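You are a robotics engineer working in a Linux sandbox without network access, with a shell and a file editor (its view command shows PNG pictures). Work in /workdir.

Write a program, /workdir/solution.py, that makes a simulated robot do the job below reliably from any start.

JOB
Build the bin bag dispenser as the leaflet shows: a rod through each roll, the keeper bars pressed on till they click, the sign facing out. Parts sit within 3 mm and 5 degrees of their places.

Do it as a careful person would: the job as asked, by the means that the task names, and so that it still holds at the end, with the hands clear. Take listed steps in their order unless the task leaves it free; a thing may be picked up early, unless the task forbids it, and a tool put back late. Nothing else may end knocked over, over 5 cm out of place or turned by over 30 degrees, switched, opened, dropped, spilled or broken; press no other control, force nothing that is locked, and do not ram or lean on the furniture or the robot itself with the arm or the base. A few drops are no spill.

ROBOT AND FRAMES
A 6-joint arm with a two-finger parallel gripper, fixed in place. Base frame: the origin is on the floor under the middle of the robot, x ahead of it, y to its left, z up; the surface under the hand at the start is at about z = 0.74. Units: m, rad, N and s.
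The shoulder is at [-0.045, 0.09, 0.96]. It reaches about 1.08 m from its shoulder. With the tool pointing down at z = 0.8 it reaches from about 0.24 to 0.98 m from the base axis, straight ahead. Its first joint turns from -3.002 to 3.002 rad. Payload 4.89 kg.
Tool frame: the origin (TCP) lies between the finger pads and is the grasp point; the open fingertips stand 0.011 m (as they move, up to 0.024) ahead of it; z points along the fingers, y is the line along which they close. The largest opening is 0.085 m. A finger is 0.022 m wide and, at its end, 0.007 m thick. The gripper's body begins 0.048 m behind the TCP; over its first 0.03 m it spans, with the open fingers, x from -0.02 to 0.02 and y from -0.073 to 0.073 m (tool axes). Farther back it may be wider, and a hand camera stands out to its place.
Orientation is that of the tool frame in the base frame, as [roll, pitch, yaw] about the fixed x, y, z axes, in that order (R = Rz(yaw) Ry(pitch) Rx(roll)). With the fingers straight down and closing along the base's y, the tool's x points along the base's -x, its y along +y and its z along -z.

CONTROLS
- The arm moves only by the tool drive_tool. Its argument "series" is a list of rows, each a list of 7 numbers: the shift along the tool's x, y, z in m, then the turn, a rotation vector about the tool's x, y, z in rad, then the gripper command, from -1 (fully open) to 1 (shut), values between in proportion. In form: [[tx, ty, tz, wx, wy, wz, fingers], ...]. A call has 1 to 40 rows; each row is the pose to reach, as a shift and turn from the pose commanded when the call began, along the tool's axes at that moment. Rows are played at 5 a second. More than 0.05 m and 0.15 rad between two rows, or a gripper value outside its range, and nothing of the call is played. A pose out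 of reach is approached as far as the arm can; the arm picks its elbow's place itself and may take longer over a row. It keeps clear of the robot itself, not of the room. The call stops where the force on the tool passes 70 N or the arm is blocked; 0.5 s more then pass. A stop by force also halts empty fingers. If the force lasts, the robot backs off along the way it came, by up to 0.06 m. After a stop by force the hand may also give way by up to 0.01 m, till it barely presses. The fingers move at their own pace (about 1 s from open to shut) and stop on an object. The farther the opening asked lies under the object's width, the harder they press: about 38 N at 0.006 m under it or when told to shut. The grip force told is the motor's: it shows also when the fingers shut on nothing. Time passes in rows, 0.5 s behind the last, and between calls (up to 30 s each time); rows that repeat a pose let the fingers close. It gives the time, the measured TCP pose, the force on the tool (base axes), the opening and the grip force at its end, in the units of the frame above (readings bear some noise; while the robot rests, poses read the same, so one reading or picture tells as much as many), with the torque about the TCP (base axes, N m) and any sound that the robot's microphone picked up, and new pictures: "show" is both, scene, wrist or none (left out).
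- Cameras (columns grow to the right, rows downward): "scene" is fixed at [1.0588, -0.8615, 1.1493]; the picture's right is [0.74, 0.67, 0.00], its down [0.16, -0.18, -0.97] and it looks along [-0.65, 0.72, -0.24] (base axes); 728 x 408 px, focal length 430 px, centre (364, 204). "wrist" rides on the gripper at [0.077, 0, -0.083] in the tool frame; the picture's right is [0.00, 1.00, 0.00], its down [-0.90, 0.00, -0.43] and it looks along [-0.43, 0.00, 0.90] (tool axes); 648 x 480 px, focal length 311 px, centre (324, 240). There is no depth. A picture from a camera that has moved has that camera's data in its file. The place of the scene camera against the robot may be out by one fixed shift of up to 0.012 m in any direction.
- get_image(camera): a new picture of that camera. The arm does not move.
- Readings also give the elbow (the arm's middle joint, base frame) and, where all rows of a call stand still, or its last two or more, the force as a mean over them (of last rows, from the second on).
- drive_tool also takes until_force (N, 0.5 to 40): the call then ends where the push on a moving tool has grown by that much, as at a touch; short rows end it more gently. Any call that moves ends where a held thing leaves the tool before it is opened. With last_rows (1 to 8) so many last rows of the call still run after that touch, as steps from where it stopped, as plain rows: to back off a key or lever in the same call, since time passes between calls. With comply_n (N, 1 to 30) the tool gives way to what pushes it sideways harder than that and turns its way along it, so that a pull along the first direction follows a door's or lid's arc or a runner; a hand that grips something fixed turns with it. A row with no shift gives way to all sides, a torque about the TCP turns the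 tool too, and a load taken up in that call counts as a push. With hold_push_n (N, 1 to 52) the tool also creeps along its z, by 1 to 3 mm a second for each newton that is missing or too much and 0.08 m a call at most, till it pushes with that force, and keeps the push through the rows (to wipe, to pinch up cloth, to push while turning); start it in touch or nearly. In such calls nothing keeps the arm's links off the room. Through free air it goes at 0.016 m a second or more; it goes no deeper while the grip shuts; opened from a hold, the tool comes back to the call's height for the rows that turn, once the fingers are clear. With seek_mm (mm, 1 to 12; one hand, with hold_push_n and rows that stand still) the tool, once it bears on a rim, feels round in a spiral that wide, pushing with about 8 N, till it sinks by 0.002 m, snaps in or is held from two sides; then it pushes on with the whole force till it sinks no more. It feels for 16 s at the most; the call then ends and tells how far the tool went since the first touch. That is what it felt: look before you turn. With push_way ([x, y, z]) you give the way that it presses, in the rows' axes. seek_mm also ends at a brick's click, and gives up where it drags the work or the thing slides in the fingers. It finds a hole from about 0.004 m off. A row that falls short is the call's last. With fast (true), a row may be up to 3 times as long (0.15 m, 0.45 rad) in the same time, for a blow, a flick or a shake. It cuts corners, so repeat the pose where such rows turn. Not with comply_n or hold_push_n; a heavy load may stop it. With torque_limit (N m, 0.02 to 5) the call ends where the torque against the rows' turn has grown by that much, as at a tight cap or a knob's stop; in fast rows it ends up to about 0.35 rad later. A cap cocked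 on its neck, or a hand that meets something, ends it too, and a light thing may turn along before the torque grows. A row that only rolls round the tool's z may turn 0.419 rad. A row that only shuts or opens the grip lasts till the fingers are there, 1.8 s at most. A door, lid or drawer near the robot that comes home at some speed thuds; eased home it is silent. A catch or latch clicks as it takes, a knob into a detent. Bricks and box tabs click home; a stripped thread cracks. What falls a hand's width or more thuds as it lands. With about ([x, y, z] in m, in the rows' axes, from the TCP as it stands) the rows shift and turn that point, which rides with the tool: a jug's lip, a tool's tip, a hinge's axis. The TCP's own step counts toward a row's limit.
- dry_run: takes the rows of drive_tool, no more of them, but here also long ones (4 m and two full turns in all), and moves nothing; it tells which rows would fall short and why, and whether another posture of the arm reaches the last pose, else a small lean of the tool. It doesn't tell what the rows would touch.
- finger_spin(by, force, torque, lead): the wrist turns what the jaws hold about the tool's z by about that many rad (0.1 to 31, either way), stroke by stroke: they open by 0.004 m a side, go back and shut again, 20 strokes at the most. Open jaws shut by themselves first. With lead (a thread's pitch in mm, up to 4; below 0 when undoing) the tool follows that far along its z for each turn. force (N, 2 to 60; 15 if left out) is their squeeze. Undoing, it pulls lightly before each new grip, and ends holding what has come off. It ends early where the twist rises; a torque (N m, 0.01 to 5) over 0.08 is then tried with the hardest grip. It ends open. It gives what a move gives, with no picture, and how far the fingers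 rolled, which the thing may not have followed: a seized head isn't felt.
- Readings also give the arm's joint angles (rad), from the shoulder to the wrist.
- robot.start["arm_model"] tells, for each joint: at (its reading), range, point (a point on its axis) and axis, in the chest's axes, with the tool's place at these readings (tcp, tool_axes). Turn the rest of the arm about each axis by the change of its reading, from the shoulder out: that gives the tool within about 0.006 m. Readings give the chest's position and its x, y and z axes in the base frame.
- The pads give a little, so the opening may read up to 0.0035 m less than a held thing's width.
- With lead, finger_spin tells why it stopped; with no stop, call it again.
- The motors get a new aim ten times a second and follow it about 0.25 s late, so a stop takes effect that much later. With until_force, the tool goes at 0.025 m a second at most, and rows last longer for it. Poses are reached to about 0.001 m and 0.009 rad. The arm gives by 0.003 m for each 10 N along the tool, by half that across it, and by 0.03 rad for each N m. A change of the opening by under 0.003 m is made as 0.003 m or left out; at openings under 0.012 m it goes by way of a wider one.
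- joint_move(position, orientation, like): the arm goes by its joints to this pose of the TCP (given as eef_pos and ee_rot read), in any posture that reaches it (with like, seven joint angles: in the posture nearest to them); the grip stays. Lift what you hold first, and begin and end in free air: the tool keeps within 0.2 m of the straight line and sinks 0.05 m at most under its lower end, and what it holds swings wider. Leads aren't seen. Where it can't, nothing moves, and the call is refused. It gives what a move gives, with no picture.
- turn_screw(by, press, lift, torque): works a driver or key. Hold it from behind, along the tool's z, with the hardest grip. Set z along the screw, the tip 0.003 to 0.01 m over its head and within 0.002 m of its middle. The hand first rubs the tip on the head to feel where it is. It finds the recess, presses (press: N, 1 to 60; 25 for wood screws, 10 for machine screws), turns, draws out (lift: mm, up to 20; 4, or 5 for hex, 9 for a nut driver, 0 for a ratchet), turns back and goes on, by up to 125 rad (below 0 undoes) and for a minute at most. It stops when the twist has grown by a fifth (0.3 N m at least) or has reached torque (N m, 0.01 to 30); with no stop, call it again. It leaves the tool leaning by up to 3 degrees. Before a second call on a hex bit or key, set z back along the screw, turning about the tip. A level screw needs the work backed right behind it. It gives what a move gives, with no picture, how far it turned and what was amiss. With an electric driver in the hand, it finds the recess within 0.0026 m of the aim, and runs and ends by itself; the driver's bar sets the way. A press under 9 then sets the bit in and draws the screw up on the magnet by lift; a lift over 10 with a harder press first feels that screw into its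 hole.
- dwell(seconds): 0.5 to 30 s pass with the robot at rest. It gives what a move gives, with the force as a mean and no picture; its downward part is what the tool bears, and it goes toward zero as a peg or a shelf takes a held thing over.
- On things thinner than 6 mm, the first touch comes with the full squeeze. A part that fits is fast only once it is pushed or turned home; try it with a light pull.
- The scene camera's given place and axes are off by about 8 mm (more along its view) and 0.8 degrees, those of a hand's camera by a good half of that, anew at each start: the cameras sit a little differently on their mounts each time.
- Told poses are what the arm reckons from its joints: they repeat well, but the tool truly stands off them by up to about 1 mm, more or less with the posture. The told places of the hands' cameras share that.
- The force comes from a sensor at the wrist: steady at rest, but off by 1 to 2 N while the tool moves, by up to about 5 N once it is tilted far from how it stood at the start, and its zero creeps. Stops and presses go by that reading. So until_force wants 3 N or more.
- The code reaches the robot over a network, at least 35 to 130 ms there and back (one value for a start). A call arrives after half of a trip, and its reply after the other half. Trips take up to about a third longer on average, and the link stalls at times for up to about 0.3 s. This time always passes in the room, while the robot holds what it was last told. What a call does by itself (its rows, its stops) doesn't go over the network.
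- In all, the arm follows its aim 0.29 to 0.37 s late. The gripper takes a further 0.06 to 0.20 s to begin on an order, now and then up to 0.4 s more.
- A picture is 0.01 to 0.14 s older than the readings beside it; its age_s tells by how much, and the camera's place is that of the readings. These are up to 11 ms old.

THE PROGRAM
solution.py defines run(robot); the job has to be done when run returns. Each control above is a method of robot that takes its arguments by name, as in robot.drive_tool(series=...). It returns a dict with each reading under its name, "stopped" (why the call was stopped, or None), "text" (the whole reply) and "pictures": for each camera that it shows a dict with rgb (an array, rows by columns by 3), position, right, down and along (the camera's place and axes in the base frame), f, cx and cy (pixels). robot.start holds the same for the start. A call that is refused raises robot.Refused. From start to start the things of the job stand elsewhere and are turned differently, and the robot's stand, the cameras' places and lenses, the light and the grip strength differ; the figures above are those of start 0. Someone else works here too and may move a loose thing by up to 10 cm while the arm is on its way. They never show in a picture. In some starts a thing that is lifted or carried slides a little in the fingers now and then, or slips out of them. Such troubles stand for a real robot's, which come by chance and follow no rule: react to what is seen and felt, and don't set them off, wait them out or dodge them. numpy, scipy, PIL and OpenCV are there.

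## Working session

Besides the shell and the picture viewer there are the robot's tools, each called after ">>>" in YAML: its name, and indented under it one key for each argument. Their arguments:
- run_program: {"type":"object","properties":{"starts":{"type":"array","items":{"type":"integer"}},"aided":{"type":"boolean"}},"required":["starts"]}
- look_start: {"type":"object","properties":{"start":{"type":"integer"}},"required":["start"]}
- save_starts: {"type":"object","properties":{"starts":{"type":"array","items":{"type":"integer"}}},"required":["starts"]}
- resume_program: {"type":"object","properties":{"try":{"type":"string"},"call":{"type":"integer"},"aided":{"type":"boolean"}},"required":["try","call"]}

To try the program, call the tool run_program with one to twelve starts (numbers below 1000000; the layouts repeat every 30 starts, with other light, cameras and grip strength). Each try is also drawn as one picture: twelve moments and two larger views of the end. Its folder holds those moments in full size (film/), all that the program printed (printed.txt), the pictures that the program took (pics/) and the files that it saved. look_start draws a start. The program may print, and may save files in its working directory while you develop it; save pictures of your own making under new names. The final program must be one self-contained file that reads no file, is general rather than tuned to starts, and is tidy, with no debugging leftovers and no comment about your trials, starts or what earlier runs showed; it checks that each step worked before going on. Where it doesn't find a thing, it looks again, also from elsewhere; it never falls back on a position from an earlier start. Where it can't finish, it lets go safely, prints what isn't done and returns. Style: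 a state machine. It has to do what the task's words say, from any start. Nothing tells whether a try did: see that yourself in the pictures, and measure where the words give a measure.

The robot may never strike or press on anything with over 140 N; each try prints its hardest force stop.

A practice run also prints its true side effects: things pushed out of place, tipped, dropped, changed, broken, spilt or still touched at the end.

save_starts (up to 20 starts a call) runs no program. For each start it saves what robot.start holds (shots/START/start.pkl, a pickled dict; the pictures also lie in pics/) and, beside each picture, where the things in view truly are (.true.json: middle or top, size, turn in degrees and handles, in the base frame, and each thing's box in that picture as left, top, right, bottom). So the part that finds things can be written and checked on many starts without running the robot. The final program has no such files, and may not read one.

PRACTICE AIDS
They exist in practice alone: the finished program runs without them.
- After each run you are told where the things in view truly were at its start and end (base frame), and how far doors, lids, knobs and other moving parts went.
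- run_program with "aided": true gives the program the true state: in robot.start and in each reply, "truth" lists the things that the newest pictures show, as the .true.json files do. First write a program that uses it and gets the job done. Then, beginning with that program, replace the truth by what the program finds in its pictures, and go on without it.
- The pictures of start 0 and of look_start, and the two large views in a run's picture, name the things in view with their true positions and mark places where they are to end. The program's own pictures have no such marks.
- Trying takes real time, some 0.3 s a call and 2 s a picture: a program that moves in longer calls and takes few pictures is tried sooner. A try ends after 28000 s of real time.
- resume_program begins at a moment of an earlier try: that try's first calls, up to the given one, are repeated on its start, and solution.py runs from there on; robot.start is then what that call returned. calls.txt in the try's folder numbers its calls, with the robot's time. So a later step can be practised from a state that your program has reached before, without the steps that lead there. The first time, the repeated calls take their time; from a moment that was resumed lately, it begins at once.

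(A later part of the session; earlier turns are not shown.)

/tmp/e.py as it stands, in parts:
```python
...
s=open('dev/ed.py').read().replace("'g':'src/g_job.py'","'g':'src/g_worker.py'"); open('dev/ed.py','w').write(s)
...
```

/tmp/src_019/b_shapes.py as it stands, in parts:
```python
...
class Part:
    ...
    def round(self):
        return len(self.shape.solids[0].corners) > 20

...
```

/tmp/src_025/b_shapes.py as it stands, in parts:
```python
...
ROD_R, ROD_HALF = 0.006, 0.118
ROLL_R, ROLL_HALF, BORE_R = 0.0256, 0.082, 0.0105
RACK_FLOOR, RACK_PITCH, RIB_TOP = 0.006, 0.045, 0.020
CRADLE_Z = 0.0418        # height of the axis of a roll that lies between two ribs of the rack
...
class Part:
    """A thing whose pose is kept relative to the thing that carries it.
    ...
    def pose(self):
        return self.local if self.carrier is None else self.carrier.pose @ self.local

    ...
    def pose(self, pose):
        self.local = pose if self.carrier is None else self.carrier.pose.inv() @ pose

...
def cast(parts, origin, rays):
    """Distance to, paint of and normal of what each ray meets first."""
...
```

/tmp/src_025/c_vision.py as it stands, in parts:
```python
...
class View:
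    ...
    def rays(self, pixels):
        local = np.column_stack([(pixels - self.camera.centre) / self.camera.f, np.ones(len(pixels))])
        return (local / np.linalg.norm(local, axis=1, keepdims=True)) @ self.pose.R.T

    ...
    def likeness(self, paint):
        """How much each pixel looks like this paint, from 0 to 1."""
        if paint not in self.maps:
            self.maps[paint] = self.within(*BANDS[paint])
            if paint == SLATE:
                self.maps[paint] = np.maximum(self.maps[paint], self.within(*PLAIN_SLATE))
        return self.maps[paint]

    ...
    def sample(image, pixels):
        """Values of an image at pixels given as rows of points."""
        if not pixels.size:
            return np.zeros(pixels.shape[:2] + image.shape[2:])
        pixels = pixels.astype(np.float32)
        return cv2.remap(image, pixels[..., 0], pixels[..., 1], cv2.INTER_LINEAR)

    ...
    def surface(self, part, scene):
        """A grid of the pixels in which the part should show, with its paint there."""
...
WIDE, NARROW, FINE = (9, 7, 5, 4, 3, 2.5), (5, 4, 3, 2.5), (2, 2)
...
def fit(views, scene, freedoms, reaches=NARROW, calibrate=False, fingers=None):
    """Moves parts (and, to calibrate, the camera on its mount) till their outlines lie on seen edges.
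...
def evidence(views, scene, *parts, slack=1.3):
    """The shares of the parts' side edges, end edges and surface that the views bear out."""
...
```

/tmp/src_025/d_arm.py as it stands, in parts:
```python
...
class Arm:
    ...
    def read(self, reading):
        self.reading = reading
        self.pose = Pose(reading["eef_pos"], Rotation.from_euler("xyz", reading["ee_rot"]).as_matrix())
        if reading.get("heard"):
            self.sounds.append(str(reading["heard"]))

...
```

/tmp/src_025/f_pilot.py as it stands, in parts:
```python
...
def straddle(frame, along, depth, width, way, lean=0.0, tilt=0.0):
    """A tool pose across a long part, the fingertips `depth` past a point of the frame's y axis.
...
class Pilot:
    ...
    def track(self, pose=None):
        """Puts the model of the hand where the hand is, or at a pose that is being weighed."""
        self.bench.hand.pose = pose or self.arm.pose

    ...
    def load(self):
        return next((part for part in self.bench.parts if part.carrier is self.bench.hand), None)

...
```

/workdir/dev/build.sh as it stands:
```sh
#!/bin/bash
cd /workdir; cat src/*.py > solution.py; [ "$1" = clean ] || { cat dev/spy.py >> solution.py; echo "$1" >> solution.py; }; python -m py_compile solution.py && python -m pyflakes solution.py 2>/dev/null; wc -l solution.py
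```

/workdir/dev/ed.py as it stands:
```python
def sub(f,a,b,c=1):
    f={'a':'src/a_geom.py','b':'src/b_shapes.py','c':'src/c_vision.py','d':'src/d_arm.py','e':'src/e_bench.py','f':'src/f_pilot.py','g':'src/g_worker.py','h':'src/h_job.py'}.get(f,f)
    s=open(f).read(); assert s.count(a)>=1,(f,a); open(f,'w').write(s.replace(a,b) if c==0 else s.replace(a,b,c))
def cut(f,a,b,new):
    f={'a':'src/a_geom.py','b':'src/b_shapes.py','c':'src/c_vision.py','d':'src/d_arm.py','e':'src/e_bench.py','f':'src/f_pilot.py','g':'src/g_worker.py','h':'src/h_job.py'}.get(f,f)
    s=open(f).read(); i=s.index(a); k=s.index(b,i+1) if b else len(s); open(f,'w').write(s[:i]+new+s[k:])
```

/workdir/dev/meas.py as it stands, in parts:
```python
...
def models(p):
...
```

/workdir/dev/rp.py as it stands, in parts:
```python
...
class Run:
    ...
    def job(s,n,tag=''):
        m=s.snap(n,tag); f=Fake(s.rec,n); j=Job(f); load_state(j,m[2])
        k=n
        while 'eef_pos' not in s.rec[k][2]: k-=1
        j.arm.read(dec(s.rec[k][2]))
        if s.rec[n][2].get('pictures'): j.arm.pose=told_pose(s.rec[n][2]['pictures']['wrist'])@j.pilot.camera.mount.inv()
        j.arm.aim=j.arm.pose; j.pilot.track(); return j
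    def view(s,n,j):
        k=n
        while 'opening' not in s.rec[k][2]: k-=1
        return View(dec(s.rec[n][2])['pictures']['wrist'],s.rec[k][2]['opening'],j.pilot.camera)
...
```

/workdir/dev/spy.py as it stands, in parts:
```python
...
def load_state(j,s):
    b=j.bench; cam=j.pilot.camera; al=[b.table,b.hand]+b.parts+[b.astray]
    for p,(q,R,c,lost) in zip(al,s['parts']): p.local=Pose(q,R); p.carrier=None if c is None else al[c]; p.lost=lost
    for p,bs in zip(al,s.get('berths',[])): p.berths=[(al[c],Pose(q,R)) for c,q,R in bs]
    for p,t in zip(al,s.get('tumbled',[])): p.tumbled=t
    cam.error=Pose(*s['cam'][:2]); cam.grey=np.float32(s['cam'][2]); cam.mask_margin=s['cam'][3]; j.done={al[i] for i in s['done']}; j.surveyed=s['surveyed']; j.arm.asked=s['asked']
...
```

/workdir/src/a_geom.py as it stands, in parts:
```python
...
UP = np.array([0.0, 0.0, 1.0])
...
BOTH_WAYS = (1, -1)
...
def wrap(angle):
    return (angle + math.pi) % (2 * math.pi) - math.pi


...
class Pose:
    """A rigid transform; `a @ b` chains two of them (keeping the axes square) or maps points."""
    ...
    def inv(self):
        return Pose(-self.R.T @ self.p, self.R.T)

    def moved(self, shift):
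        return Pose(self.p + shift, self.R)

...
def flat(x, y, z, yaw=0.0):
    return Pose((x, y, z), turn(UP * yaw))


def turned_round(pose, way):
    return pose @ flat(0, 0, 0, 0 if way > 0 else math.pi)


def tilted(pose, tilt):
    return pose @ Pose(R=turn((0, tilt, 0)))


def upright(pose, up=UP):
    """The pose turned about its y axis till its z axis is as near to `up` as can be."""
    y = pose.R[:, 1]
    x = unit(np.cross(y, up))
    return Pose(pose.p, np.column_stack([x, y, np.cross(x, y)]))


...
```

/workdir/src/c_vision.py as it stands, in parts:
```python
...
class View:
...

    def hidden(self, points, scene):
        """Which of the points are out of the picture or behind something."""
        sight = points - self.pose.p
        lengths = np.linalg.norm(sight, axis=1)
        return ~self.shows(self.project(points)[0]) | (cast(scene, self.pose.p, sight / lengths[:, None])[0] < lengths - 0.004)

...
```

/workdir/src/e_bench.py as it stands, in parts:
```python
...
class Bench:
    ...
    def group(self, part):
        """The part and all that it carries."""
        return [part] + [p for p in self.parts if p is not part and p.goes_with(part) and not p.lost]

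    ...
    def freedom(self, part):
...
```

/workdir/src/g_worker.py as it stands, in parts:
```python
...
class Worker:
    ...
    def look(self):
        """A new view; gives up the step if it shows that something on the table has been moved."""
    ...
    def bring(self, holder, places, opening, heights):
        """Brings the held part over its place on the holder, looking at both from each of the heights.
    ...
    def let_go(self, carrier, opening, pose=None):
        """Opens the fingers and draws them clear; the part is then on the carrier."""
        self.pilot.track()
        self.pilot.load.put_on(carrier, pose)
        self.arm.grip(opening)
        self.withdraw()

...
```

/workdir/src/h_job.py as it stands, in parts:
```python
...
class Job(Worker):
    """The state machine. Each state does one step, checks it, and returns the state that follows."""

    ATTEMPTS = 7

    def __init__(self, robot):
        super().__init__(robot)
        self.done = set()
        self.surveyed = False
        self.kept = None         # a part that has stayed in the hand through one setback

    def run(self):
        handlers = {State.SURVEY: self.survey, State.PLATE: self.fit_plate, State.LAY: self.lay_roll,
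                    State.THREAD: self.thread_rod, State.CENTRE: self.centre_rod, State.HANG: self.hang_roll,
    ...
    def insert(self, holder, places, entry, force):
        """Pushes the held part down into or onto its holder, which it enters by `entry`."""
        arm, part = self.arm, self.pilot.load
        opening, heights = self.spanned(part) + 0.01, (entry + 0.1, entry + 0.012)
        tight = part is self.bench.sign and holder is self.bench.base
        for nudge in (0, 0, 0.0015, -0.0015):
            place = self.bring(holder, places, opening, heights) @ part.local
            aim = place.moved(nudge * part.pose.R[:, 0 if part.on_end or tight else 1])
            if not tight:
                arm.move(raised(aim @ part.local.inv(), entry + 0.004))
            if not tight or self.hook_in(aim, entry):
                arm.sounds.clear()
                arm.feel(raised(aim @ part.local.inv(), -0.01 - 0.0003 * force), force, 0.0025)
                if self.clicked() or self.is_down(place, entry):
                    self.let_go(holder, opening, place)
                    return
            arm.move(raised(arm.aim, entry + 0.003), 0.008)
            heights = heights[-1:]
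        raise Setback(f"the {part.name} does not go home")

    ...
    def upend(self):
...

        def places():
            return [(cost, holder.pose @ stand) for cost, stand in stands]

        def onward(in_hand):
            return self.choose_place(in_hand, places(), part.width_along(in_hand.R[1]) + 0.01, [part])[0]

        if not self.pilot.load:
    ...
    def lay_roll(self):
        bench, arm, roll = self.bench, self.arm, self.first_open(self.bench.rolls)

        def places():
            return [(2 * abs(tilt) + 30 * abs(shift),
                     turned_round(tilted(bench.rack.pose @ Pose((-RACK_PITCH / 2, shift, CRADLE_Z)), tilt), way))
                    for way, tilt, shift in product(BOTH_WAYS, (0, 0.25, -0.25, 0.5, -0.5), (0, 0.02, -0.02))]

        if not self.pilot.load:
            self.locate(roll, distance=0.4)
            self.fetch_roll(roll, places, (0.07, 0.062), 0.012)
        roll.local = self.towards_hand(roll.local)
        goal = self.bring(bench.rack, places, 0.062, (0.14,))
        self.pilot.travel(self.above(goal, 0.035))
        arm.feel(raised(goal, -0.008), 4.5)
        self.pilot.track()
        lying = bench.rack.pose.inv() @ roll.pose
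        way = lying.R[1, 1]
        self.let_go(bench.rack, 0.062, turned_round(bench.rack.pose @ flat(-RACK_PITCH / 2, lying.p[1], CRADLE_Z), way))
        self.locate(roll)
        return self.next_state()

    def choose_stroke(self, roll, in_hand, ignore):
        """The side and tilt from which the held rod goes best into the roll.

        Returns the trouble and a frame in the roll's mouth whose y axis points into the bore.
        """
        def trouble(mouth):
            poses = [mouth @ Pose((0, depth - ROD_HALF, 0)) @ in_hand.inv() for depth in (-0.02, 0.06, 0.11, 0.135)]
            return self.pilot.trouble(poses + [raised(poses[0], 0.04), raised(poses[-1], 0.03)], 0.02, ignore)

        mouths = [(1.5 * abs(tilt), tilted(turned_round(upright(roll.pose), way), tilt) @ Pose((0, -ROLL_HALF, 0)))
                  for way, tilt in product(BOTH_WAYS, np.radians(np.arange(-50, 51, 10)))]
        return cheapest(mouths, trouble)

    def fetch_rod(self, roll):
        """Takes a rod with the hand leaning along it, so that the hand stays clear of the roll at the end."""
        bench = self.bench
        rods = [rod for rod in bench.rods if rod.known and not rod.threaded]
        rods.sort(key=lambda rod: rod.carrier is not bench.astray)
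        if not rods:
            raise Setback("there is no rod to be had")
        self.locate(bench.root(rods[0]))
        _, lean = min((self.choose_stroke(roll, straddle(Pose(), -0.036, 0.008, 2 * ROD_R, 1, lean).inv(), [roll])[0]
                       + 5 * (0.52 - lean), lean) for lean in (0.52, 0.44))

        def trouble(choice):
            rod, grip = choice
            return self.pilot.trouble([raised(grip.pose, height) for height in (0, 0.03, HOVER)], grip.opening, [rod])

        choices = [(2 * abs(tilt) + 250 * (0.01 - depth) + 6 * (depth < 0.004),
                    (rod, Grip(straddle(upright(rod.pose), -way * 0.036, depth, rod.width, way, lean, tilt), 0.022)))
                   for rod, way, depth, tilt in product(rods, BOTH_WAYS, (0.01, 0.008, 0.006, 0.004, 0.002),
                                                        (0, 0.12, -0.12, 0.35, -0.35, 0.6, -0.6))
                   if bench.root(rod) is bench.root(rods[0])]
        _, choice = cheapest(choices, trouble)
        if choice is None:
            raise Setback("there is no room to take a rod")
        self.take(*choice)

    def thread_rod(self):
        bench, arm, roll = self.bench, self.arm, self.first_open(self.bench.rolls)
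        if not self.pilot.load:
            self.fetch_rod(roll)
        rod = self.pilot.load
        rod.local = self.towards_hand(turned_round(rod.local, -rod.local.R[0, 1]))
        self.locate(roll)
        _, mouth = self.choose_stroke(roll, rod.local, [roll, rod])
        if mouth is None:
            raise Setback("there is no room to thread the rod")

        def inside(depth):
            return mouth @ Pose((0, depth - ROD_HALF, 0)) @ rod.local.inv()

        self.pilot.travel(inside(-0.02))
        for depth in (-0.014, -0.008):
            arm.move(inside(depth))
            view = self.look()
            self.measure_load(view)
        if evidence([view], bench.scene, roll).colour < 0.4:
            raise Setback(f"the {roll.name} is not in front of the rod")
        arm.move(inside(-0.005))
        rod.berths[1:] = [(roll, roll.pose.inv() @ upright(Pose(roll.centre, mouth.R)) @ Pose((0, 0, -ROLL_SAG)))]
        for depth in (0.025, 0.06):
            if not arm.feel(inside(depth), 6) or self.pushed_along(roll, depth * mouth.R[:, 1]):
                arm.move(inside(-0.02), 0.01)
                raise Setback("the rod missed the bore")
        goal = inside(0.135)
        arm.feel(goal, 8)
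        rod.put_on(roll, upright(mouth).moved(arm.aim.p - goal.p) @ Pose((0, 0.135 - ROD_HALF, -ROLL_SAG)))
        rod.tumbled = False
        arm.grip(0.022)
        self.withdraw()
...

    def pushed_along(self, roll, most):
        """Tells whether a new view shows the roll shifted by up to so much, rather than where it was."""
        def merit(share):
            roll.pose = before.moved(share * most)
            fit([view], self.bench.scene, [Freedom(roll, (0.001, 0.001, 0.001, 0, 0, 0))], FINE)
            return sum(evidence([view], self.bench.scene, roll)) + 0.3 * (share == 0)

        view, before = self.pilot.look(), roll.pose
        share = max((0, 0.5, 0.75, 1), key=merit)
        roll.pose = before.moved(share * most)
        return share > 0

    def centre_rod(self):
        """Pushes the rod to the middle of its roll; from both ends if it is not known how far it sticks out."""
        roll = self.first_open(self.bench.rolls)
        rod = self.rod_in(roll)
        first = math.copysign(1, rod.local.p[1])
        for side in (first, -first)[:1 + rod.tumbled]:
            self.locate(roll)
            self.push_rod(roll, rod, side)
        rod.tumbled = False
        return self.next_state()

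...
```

```bash
cd /workdir; cat > /tmp/e3.py <<'EOF'
exec(open('dev/ed.py').read())
sub('c','''    def hidden(self, points''','''    def favour(self, part, scene, rival):
        """Of the pixels that tell the part's pose from a rival one, the share that speaks for the rival."""
        twin, paint = Part(part.name, part.shape, local=rival), part.shape.paints[0]
        others = [p for p in scene if p is not part]
        pixels = np.vstack([self.surface(p, others)[0] for p in (part, twin)])
        first, second = (cast(others + [p], self.pose.p, self.rays(pixels))[1] == paint for p in (part, twin))
        alike = self.sample(self.likeness(paint), pixels[None])[0]
        return np.where(second, alike, 1 - alike)[first != second].sum() / max((first != second).sum(), 10)

    def hidden(self, points''')
cut('h','''    def pushed_along''','''    def centre_rod''','''    def pushed_along(self, roll, shift):
        """Tells whether a new view shows the roll shifted by so much, rather than where it was."""
        pushed = self.pilot.look().favour(roll, self.bench.scene, roll.pose.moved(shift)) > 0.7
        roll.pose = roll.pose.moved(pushed * shift)
        return pushed

''')
sub('h','self.pushed_along(roll, depth * mouth.R[:, 1])','self.pushed_along(roll, (depth - 0.004) * mouth.R[:, 1])')
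EOF
python /tmp/e3.py; dev/build.sh; dev/lg 25_20 | sed -n '/== LAY 2/,$p' | head -40
```

```text
2419 solution.py
== LAY 262 t 524.8 cpu 96
  seen#264 black roll True 68/80/68 err [0.3, -0.5, -0.6] tilt 0
  grip black roll [-0.001 -0.055 -0.005] [-0.    0.75 -0.66] cpu 97
  one#266 black roll True [0.97, 0.69, 0.94] err [0.9, -0.5, -0.2] tilt 0
    .268 t=536.8 8r 7 [0.3901, 0.7198, 0.8762] F[1.8, 2.1, 2.0] o=0.0705
  load#272 black roll 91/65/95 [37.3, 0.2, 39.0] pitch 41.1 slope -89.8 err [1.2, -0.7, 0.3] tilt 0
  load#274 black roll 84/60/85 [36.9, -0.1, 39.4] pitch 41.6 slope -0.5 err [-0.5, -1.5, 0.1] tilt 90
  one#274 plate rack True [0.86, 1.0, 0.61] err [-0.1, 1.5, 0.5] tilt 0
    .276 t=556.8 11r 4.5 [0.5428, 0.2341, 0.7874] F[2.4, -1.0, 0.0] o=0.0521 TOUCH 11
  seen#281 plate rack True 98/96/87 err [0.5, 1.0, 0.5] tilt 0
  seen#281 black roll True 97/98/85 err [-0.4, -0.7, 0.3] tilt 90
== THREAD 281 t 563.3 cpu 102
  seen#283 rod rest True 68/76/76 err [0.9, 0.5, 0.5] tilt 0
  one#285 rod rest True [0.49, 0.82, 0.93] err [1.1, 0.8, 0.5] tilt 0
    .287 t=574.4 8r 7 [0.1727, 0.5142, 0.7785] F[1.7, 0.9, 0.6] o=0.0224
  load#291 rod 71/44/99 [-30.3, 0.1, 36.1] pitch 27.5 slope -2.3 err [0.7, 0.1, 0.4] tilt 92
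  seen#293 plate rack True 97/100/82 err [0.5, 0.7, 0.5] tilt 0
  seen#293 black roll True 95/98/90 err [-0.4, -0.3, 0.3] tilt 90
!! there is no room to thread the rod
== THREAD 294 t 588.0 cpu 107
  seen#296 plate rack True 94/100/83 err [0.5, 0.7, 0.5] tilt 0
  seen#296 black roll True 94/99/91 err [-0.3, -0.4, 0.3] tilt 90
!! there is no room to thread the rod
    .298 t=602.0 14r 5 [0.1747, 0.5146, 0.778] F[1.4, 0.7, 1.5] o=0.0116 TOUCH 14
  fallen#309 rod True heap [0.191 0.554 0.76 ] [ 0.   -0.01  1.  ] err [0.6, 1.0, -0.5] tilt 90
== THREAD 309 t 626.2 cpu 111
    .315 t=642.1 8r 7 [0.1714, 0.5137, 0.7768] F[0.9, -0.3, -0.2] o=0.0224
  load#319 rod 64/77/99 [-34.0, 0.0, 35.3] pitch -26.7 slope 0.0 err [-0.9, -1.0, 0.9] tilt 90
  seen#321 plate rack True 97/100/80 err [0.5, 0.9, 0.5] tilt 0
  seen#321 black roll True 93/99/89 err [-0.4, -0.4, 0.3] tilt 90
!! there is no room to thread the rod
== THREAD 322 t 654.5 cpu 115
  seen#324 plate rack True 100/100/83 err [0.5, 0.9, 0.5] tilt 0
  seen#324 black roll True 92/99/91 err [-0.4, -0.4, 0.3] tilt 90
!! there is no room to thread the rod
    .326 t=668.8 14r 5 [0.2194, 0.5911, 0.7758] F[0.5, 0.4, 1.1] o=0.0116 TOUCH 14
  fallen#337 rod True heap [0.192 0.554 0.759] [ 0.   -0.01  1.  ] err [0.6, -1.5, -0.6] tilt 90
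== THREAD 337 t 693.6 cpu 119
    .343 t=709.4 8r 7 [0.1724, 0.5134, 0.7777] F[1.0, 0.5, -0.1] o=0.022
  load#347 rod 77/44/99 [-31.8, 0.1, 34.7] pitch -26.1 slope 0.2 err [-1.5, -0.3, 0.7] tilt 90
```

```bash
cd /workdir; cat > /tmp/t3.py <<'EOF'
exec(open('dev/rp.py').read())
R=Run('25_20'); j=R.job(281,'=='); b=j.bench; roll=b.rolls[2]
print(roll.local.p, b.rack.pose.p, math.degrees(b.rack.pose.yaw))
for sh in (-0.02,0,0.02):
  for x in (-0.0225,0.0225):
    roll.local=Pose((x,sh,roll.local.p[2]),roll.local.R)
    print(sh,x,[round(j.choose_stroke(roll, straddle(Pose(), -0.036, 0.008, 2 * ROD_R, 1, lean).inv(), [roll])[0],1) for lean in (0.6,0.52,0.48,0.44,0.36,0.28)])
EOF
python /tmp/t3.py; ls runs/025_start20; ls dev
```

```text
[-0.02244292  0.02012941  0.0418    ] [0.49510756 0.1731707  0.74048594] -55.11261827987929
-0.02 -0.0225 [np.float64(1.3), np.float64(0.8), np.float64(0.8), np.float64(0.8), np.float64(0.5), np.float64(0.5)]
-0.02 0.0225 [np.float64(6.5), inf, np.float64(5.1), np.float64(5.1), np.float64(5.2), np.float64(5.1)]
0 -0.0225 [inf, np.float64(2.8), np.float64(1.7), np.float64(0.9), np.float64(0.6), np.float64(0.5)]
0 0.0225 [np.float64(2.1), np.float64(0.3), np.float64(0.3), np.float64(0.3), np.float64(0.3), np.float64(0.3)]
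0.02 -0.0225 [inf, inf, inf, inf, inf, inf]
0.02 0.0225 [inf, np.float64(2.1), np.float64(1.3), np.float64(0.5), np.float64(0.4), np.float64(0.3)]
calls.txt
film
film.png
log.txt
pics
printed.txt
rec.pkl
solution.py
build.sh
calb.py
dry.py
ed.py
ex1.py
ex2.py
ex3.py
ex4.py
ex5.py
ex6.py
glint.py
head.py
huntb.py
lay.py
lay2.py
lg
lib.py
lib0.py
meas.py
mont.py
pics.py
replay.py
resume.py
rp.py
slides.py
spy.py
stat.py
t1.py
t2.py
t3.py
t4.py
t5.py
t6.py
t7.py
u.py
```

```bash
cd /workdir; cat > /tmp/e4.py <<'EOF'
exec(open('dev/ed.py').read())
sub('h','''        def places():
            return [(2 * abs(tilt) + 30 * abs(shift),
                     turned_round(tilted(bench.rack.pose @ Pose((-RACK_PITCH / 2, shift, CRADLE_Z)), tilt), way))
                    for way, tilt, shift in product(BOTH_WAYS, (0, 0.25, -0.25, 0.5, -0.5), (0, 0.02, -0.02))]

''','''        def cradled(shift):
            return bench.rack.pose @ flat(-RACK_PITCH / 2, shift, CRADLE_Z)

        def places():
            return [(2 * abs(tilt) + costs[shift], turned_round(tilted(cradled(shift), tilt), way))
                    for way, tilt, shift in product(BOTH_WAYS, (0, 0.25, -0.25, 0.5, -0.5), costs)]

        costs = {shift: 30 * abs(shift) + min(self.choose_lean(roll, cradled(shift))[0], 20) for shift in (0, 0.02, -0.02)}
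''')
sub('h','''        way = lying.R[1, 1]
        self.let_go(bench.rack, 0.062, turned_round(bench.rack.pose @ flat(-RACK_PITCH / 2, lying.p[1], CRADLE_Z), way))
''','''        self.let_go(bench.rack, 0.062, turned_round(cradled(lying.p[1]), lying.R[1, 1]))
''')
sub('h','''    def choose_stroke(self, roll, in_hand, ignore):
        """The side and tilt from which the held rod goes best into the roll.
''','''    def choose_stroke(self, lying, in_hand, ignore):
        """The side and tilt from which the held rod goes best into a roll that is lying at this pose.
''')
sub('h','upright(roll.pose), way), tilt) @ Pose((0, -ROLL_HALF, 0)))','upright(lying), way), tilt) @ Pose((0, -ROLL_HALF, 0)))')
sub('h','''    def fetch_rod(self, roll):
        """Takes a rod with the hand leaning along it, so that the hand stays clear of the roll at the end."""
''','''    def choose_lean(self, roll, lying):
        """The trouble of threading such a roll, and how the hand leans along the rod then, to see the bore."""
        return min((self.choose_stroke(lying, straddle(Pose(), -0.036, 0.008, 2 * ROD_R, 1, lean).inv(), self.bench.group(roll))[0]
                    + 5 * (0.52 - lean), lean) for lean in (0.52, 0.44))

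    def fetch_rod(self, roll):
''')
cut('h','''        _, lean = min((self.choose_stroke(roll,''','''
        def trouble(choice)''','''        _, lean = self.choose_lean(roll, roll.pose)
''')
sub('h','self.choose_stroke(roll, rod.local, [roll, rod])','self.choose_stroke(roll.pose, rod.local, [roll, rod])')
EOF
python /tmp/e4.py; dev/build.sh; dev/lg 25_13 | sed -n '/== KEEPER/,/== SIGN/p' | head -90
```

```text
2424 solution.py
== KEEPER 472 t 999.0 cpu 235
  seen#474 base True 83/52/94 err [0.3, 1.8, 0.1] tilt 0
  seen#474 side plate True 79/75/99 err [0.4, 0.0, 0.1] tilt 0
  seen#476 keeper bar True 100/100/88 err [-0.3, 0.7, 0.3] tilt 0
  one#478 keeper bar True [1.0, 1.0, 0.94] err [-0.4, 0.5, 0.3] tilt 0
    .480 t=1017.4 8r 7 [0.7274, 0.1482, 0.7697] F[-1.1, -0.8, 0.7] o=0.0319
  load#484 keeper bar 100/86/96 [-36.2, 0.1, 24.4] pitch -1.3 slope 1.3 err [-0.3, -0.3, -3.3] tilt 0
  load#486 keeper bar 100/100/94 [-36.2, 0.0, 24.9] pitch -1.8 slope 0.6 err [0.0, -1.0, -3.8] tilt 1
  one#486 base True [0.6, 0.63, 0.89] err [0.0, 1.6, 0.1] tilt 0
  load#488 keeper bar 100/100/95 [-36.2, -0.0, 25.1] pitch -2.0 slope 0.3 err [-0.7, -1.1, -3.7] tilt 2
  one#488 base True [0.58, 0.53, 0.87] err [1.8, 1.9, 0.1] tilt 0
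    .490 t=1034.0 13r 30 [0.4993, 0.549, 0.8439] F[-1.2, -0.5, 2.7] o=0.016 TOUCH 10
  load#491 keeper bar 100/100/96 [-36.2, 0.0, 25.5] pitch -3.1 slope 1.3 err [-0.5, -1.8, -3.9] tilt 0
  load#494 keeper bar 100/100/96 [-36.1, 0.0, 25.9] pitch -3.2 slope 0.2 err [-0.7, -0.8, -4.1] tilt 2
  one#494 base True [0.54, 0.45, 0.86] err [2.2, 1.8, 0.1] tilt 0
    .496 t=1042.0 13r 30 [0.4996, 0.5487, 0.8436] F[-1.1, -1.1, 1.8] o=0.016 TOUCH 10
  load#497 keeper bar 100/100/95 [-36.0, 0.1, 26.5] pitch -4.6 slope 1.7 err [-0.7, -1.0, -3.2] tilt 1
  load#500 keeper bar 100/93/95 [-36.0, 0.1, 26.6] pitch -4.5 slope -0.1 err [0.1, -0.6, -3.6] tilt 2
  one#500 base True [0.58, 0.38, 0.86] err [1.7, 1.8, 0.1] tilt 0
    .502 t=1049.9 13r 30 [0.4977, 0.5506, 0.8438] F[-1.3, -0.6, 1.8] o=0.016 TOUCH 11
  load#503 keeper bar 100/100/95 [-35.9, 0.1, 27.0] pitch -5.7 slope 1.5 err [0.1, -1.4, -2.9] tilt 1
  load#506 keeper bar 100/100/95 [-35.8, 0.1, 27.3] pitch -5.9 slope 0.1 err [-0.1, -1.3, -4.3] tilt 2
  one#506 base True [0.48, 0.43, 0.85] err [2.1, 2.0, 0.1] tilt 0
    .508 t=1058.1 13r 30 [0.5005, 0.549, 0.8437] F[-0.5, -0.7, 3.3] o=0.016 TOUCH 10
  load#509 keeper bar 100/86/95 [-35.6, 0.1, 25.9] pitch -5.3 slope -0.5 err [0.3, -0.7, -1.1] tilt 1
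!! the keeper bar does not go home
== KEEPER 513 t 1062.5 cpu 242
  load#515 keeper bar 100/93/94 [-35.6, 0.1, 25.2] pitch -5.2 slope -0.2 err [-0.0, -0.7, -0.6] tilt 2
  one#515 base True [0.58, 0.58, 0.88] err [0.0, 1.7, 0.1] tilt 0
  load#517 keeper bar 100/93/95 [-35.6, 0.1, 25.8] pitch -5.3 slope -0.1 err [-0.0, -0.5, -0.9] tilt 2
  one#517 base True [0.64, 0.41, 0.87] err [0.3, 1.3, 0.1] tilt 0
    .519 t=1072.6 13r 30 [0.4967, 0.5486, 0.8357] F[-1.5, -0.6, 2.4] o=0.016 heard:snap TOUCH 13
== KEEPER 522 t 1076.4 cpu 245
  seen#524 base True 80/64/95 err [0.4, 1.7, 0.1] tilt 0
  seen#524 side plate True 73/100/99 err [0.1, -0.3, 0.1] tilt 1
  seen#526 keeper bar True 100/100/84 err [-0.3, 0.2, 0.3] tilt 0
  one#528 keeper bar True [1.0, 1.0, 0.93] err [0.0, 0.6, 0.3] tilt 0
    .530 t=1094.7 8r 7 [0.7411, 0.2491, 0.769] F[-0.6, -0.7, 1.2] o=0.0319
  load#534 keeper bar 100/73/96 [-36.1, 0.1, 24.0] pitch -1.4 slope 1.3 err [0.0, -0.8, -4.0] tilt 0
  load#536 keeper bar 100/100/94 [-36.1, -0.1, 25.1] pitch -2.2 slope 0.6 err [-0.0, -1.4, -5.0] tilt 1
  one#536 base True [0.8, 0.75, 0.92] err [0.3, 1.2, 0.1] tilt 0
  load#538 keeper bar 100/100/95 [-36.2, 0.0, 24.8] pitch -2.1 slope -0.1 err [-0.0, -0.7, -4.3] tilt 2
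  one#538 base True [0.52, 0.48, 0.92] err [-0.2, 1.9, 0.1] tilt 0
    .540 t=1112.1 13r 30 [0.3657, 0.4087, 0.835] F[-1.7, -1.4, 2.8] o=0.016 heard:snap TOUCH 13
== SIGN 543 t 1116.2 cpu 249
```

```bash
cd /workdir; cat > /tmp/t4.py <<'EOF'
exec(open('dev/rp.py').read())
import re
def err(R,n,part):
    ts=[t for t in R.rec[n][2]['truth'] if t['name']=='dispenser base']
    if not ts: return None
    t=ts[0]; dy=math.degrees(wrap(part.pose.yaw-math.radians(t['yaw'])))
    return np.r_[(part.pose.R.T@(part.centre-t['centre'])*1000)[:2],dy*1.745]
A=[];B=[]
for d in sorted(glob.glob('runs/02[45]_start*')):
    r=d[5:8]+'_'+d.split('start')[1]; R=Run(r)
    for i,m in enumerate(R.models):
        if m[1]=='one base' and R.rec[m[0]][0]=='get_image':
            n=m[0]; j=R.job(n,'one base'); b=j.bench
            if not any(p.carrier is b.base for p in b.rolls) or not j.pilot.load: continue
            e0=err(R,n,b.base)
            if e0 is None: continue
            load_state(j,R.models[i-1][2]); j.pilot.track(); v=R.view(n,j)
            hung=[p for p in b.rolls if p.carrier is b.base]
            old=Part.threaded
            Part.threaded=property(lambda s: s.round and (s.carrier.round or s in hung))
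            fit([v],b.scene,[b.freedom(b.base)],NARROW)
            e=evidence([v],b.scene,*[p for p in b.group(b.base) if not p.threaded],slack=2.0)
            Part.threaded=old
            e1=err(R,n,b.base); A.append(e0); B.append(e1)
            if max(np.abs(e0).max(),np.abs(e1).max())>1.5 or e.sides<0.6 or e.ends<0.4: print(r,n,j.pilot.load.name,e0.round(1),e1.round(1),np.round(e,2))
print(len(A),np.sqrt(np.mean(np.square(A),0)).round(2),np.sqrt(np.mean(np.square(B),0)).round(2))
EOF
python /tmp/t4.py
```

```text
024_12 356 black roll [ 0.3 -0.8  0.3] [ 0.2 -1.7  0. ] [0.73 0.97 0.89]
024_12 420 sign [0.4 0.2 0.4] [ 0.6  2.  -0.4] [0.85 0.8  0.81]
024_12 422 sign [ 0.1 -0.3  1.1] [0.1 0.2 0.5] [0.46 0.79 0.68]
024_16 232 green roll [1.8 0.5 0. ] [1.8 0.6 0. ] [0.99 0.88 0.98]
024_16 357 keeper bar [ 1.   0.4 -0.2] [ 1.6  0.3 -0.2] [0.82 0.51 0.85]
024_16 376 sign [ 0.6 -0.1  0.7] [0.4 0.1 0.1] [0.58 0.81 0.84]
024_16 385 sign [ 1.7  0.6 -0.6] [0.7 0.2 0.1] [0.64 0.83 0.83]
024_16 392 sign [ 1.6  0.9 -0.7] [ 1.3  0.6 -0.1] [0.71 0.82 0.82]
024_16 429 sign [ 2.1  0.9 -0.7] [0.9 0.3 0.1] [0.65 0.79 0.85]
024_16 436 sign [ 1.7  0.9 -0.6] [ 1.7  0.6 -0.3] [0.6  0.88 0.83]
024_16 443 sign [ 2.   0.8 -0.8] [0.7 0.3 0. ] [0.58 0.82 0.83]
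024_16 450 sign [ 1.6  0.5 -0.2] [0.8 0.2 0.2] [0.68 0.82 0.83]
024_16 460 sign [ 1.7  1.1 -0.4] [ 1.4  0.6 -0.2] [0.86 0.79 0.8 ]
024_16 469 sign [ 1.6  0.5 -0.3] [0.7 0.1 0.2] [0.66 0.82 0.82]
024_16 565 sign [ 2.1  0.9 -0.7] [ 0.7  0.5 -0.2] [0.55 0.85 0.82]
024_16 599 sign [ 2.1  1.  -0.7] [ 1.5  0.7 -0.5] [0.82 0.86 0.84]
024_9 294 black roll [ 0.3  2.  -0.8] [-0.4  1.  -0.1] [0.88 0.4  0.87]
024_9 318 keeper bar [ 0.4  0.1 -0.6] [ 0.8  0.3 -0.7] [0.44 1.   0.43]
024_9 358 sign [-0.1  1.5  0.3] [-0.8  0.7  0.4] [0.53 0.72 0.75]
024_9 367 sign [-0.7  0.5  1.2] [-0.   0.4  0.5] [0.57 0.82 0.75]
025_13 486 keeper bar [0.  1.6 0.2] [-0.1  0.5 -0.6] [0.72 0.91 0.83]
025_13 488 keeper bar [ 1.8  1.9 -1.3] [0.5 2.7 0. ] [0.84 0.92 0.72]
025_13 494 keeper bar [ 2.2  1.8 -1.6] [-0.1  0.7 -1. ] [0.94 1.   0.76]
025_13 500 keeper bar [ 1.7  1.8 -1.3] [ 1.5  0.8 -1.8] [0.75 0.84 0.72]
025_13 506 keeper bar [ 2.1  2.  -1.9] [ 1.5  1.1 -2. ] [0.68 0.93 0.72]
025_13 515 keeper bar [ 0.   1.7 -0.2] [ 1.8 -1.6 -3.6] [0.6  0.79 0.77]
025_13 517 keeper bar [ 0.3  1.3 -0.7] [-0.   2.5 -0.3] [1.   0.86 0.76]
025_13 538 keeper bar [-0.2  1.9 -0.2] [ 0.5  0.  -0.1] [1.   1.   0.79]
025_13 555 sign [-0.1  2.3  0. ] [ 0.1  2.6 -0.5] [0.96 0.75 0.43]
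025_13 557 sign [-0.4  2.7  0.7] [-0.2  0.9 -0.3] [0.57 0.57 0.56]
025_13 562 sign [-0.4  2.7  0.7] [0.7 2.7 0.3] [0.93 0.47 0.5 ]
025_13 569 sign [-0.2  2.3  0.7] [ 0.1  2.6 -0.7] [0.67 0.45 0.53]
025_13 576 sign [-0.3  2.7  0.8] [ 1.2  2.6 -0.8] [0.93 0.6  0.49]
025_16 225 green roll [ 1.6  0.5 -0.2] [ 1.6  0.7 -0.2] [1.   0.87 0.95]
025_16 305 black roll [ 1.7  0.8 -0.4] [ 1.5  0.8 -0.3] [0.92 0.96 0.87]
025_16 329 keeper bar [1.5 0.7 0.2] [ 1.2  0.4 -0.2] [0.95 0.96 0.82]
025_18 367 keeper bar [ 1.4 -0.6  1.6] [-0.2 -0.5  0.6] [0.86 1.   0.86]
025_18 405 sign [-0.4 -0.1  1.6] [0.3 0.4 0.4] [0.87 0.95 0.8 ]
025_18 407 sign [0.9 0.6 0.9] [0.1 0.1 1. ] [0.46 0.79 0.79]
025_19 382 sign [ 0.4 -0.5  0.6] [ 0.1 -0.6  0.2] [0.57 0.79 0.84]
025_19 455 sign [ 0.4 -0.5  0.6] [-0.2 -0.6  0.4] [0.55 0.84 0.85]
025_19 500 sign [ 0.2 -0.6  0.5] [-0.4 -0.8  0.4] [0.57 0.86 0.81]
025_19 574 sign [ 0.4 -0.6  0.5] [-0.1 -0.8  0.3] [0.59 0.79 0.87]
159 [0.85 0.83 0.56] [0.73 0.76 0.5 ]
```

```bash
cd /workdir; cat > /tmp/e5.py <<'EOF'
exec(open('dev/ed.py').read())
sub('h','''        for nudge in (0, 0, 0.0015, -0.0015):
            place = self.bring(holder, places, opening, heights) @ part.local
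            aim = place.moved(nudge * part.pose.R[:, 0 if part.on_end or tight else 1])
''','''        for across, along in self.NUDGES:
            place = self.bring(holder, places, opening, heights) @ part.local
            aim = place.moved(across * place.R[:, 0] + along * np.cross(UP, place.R[:, 0]))
''')
sub('h','''    ATTEMPTS = 7
''','''    ATTEMPTS = 7
    NUDGES = (0, 0), (0, 0), (0.0018, 0), (-0.0018, 0), (0, 0.0018), (0, -0.0018)
''')
EOF
python /tmp/e5.py; dev/build.sh; rm -rf /tmp/src_026; cp -r src /tmp/src_026
```

```text
2425 solution.py
```

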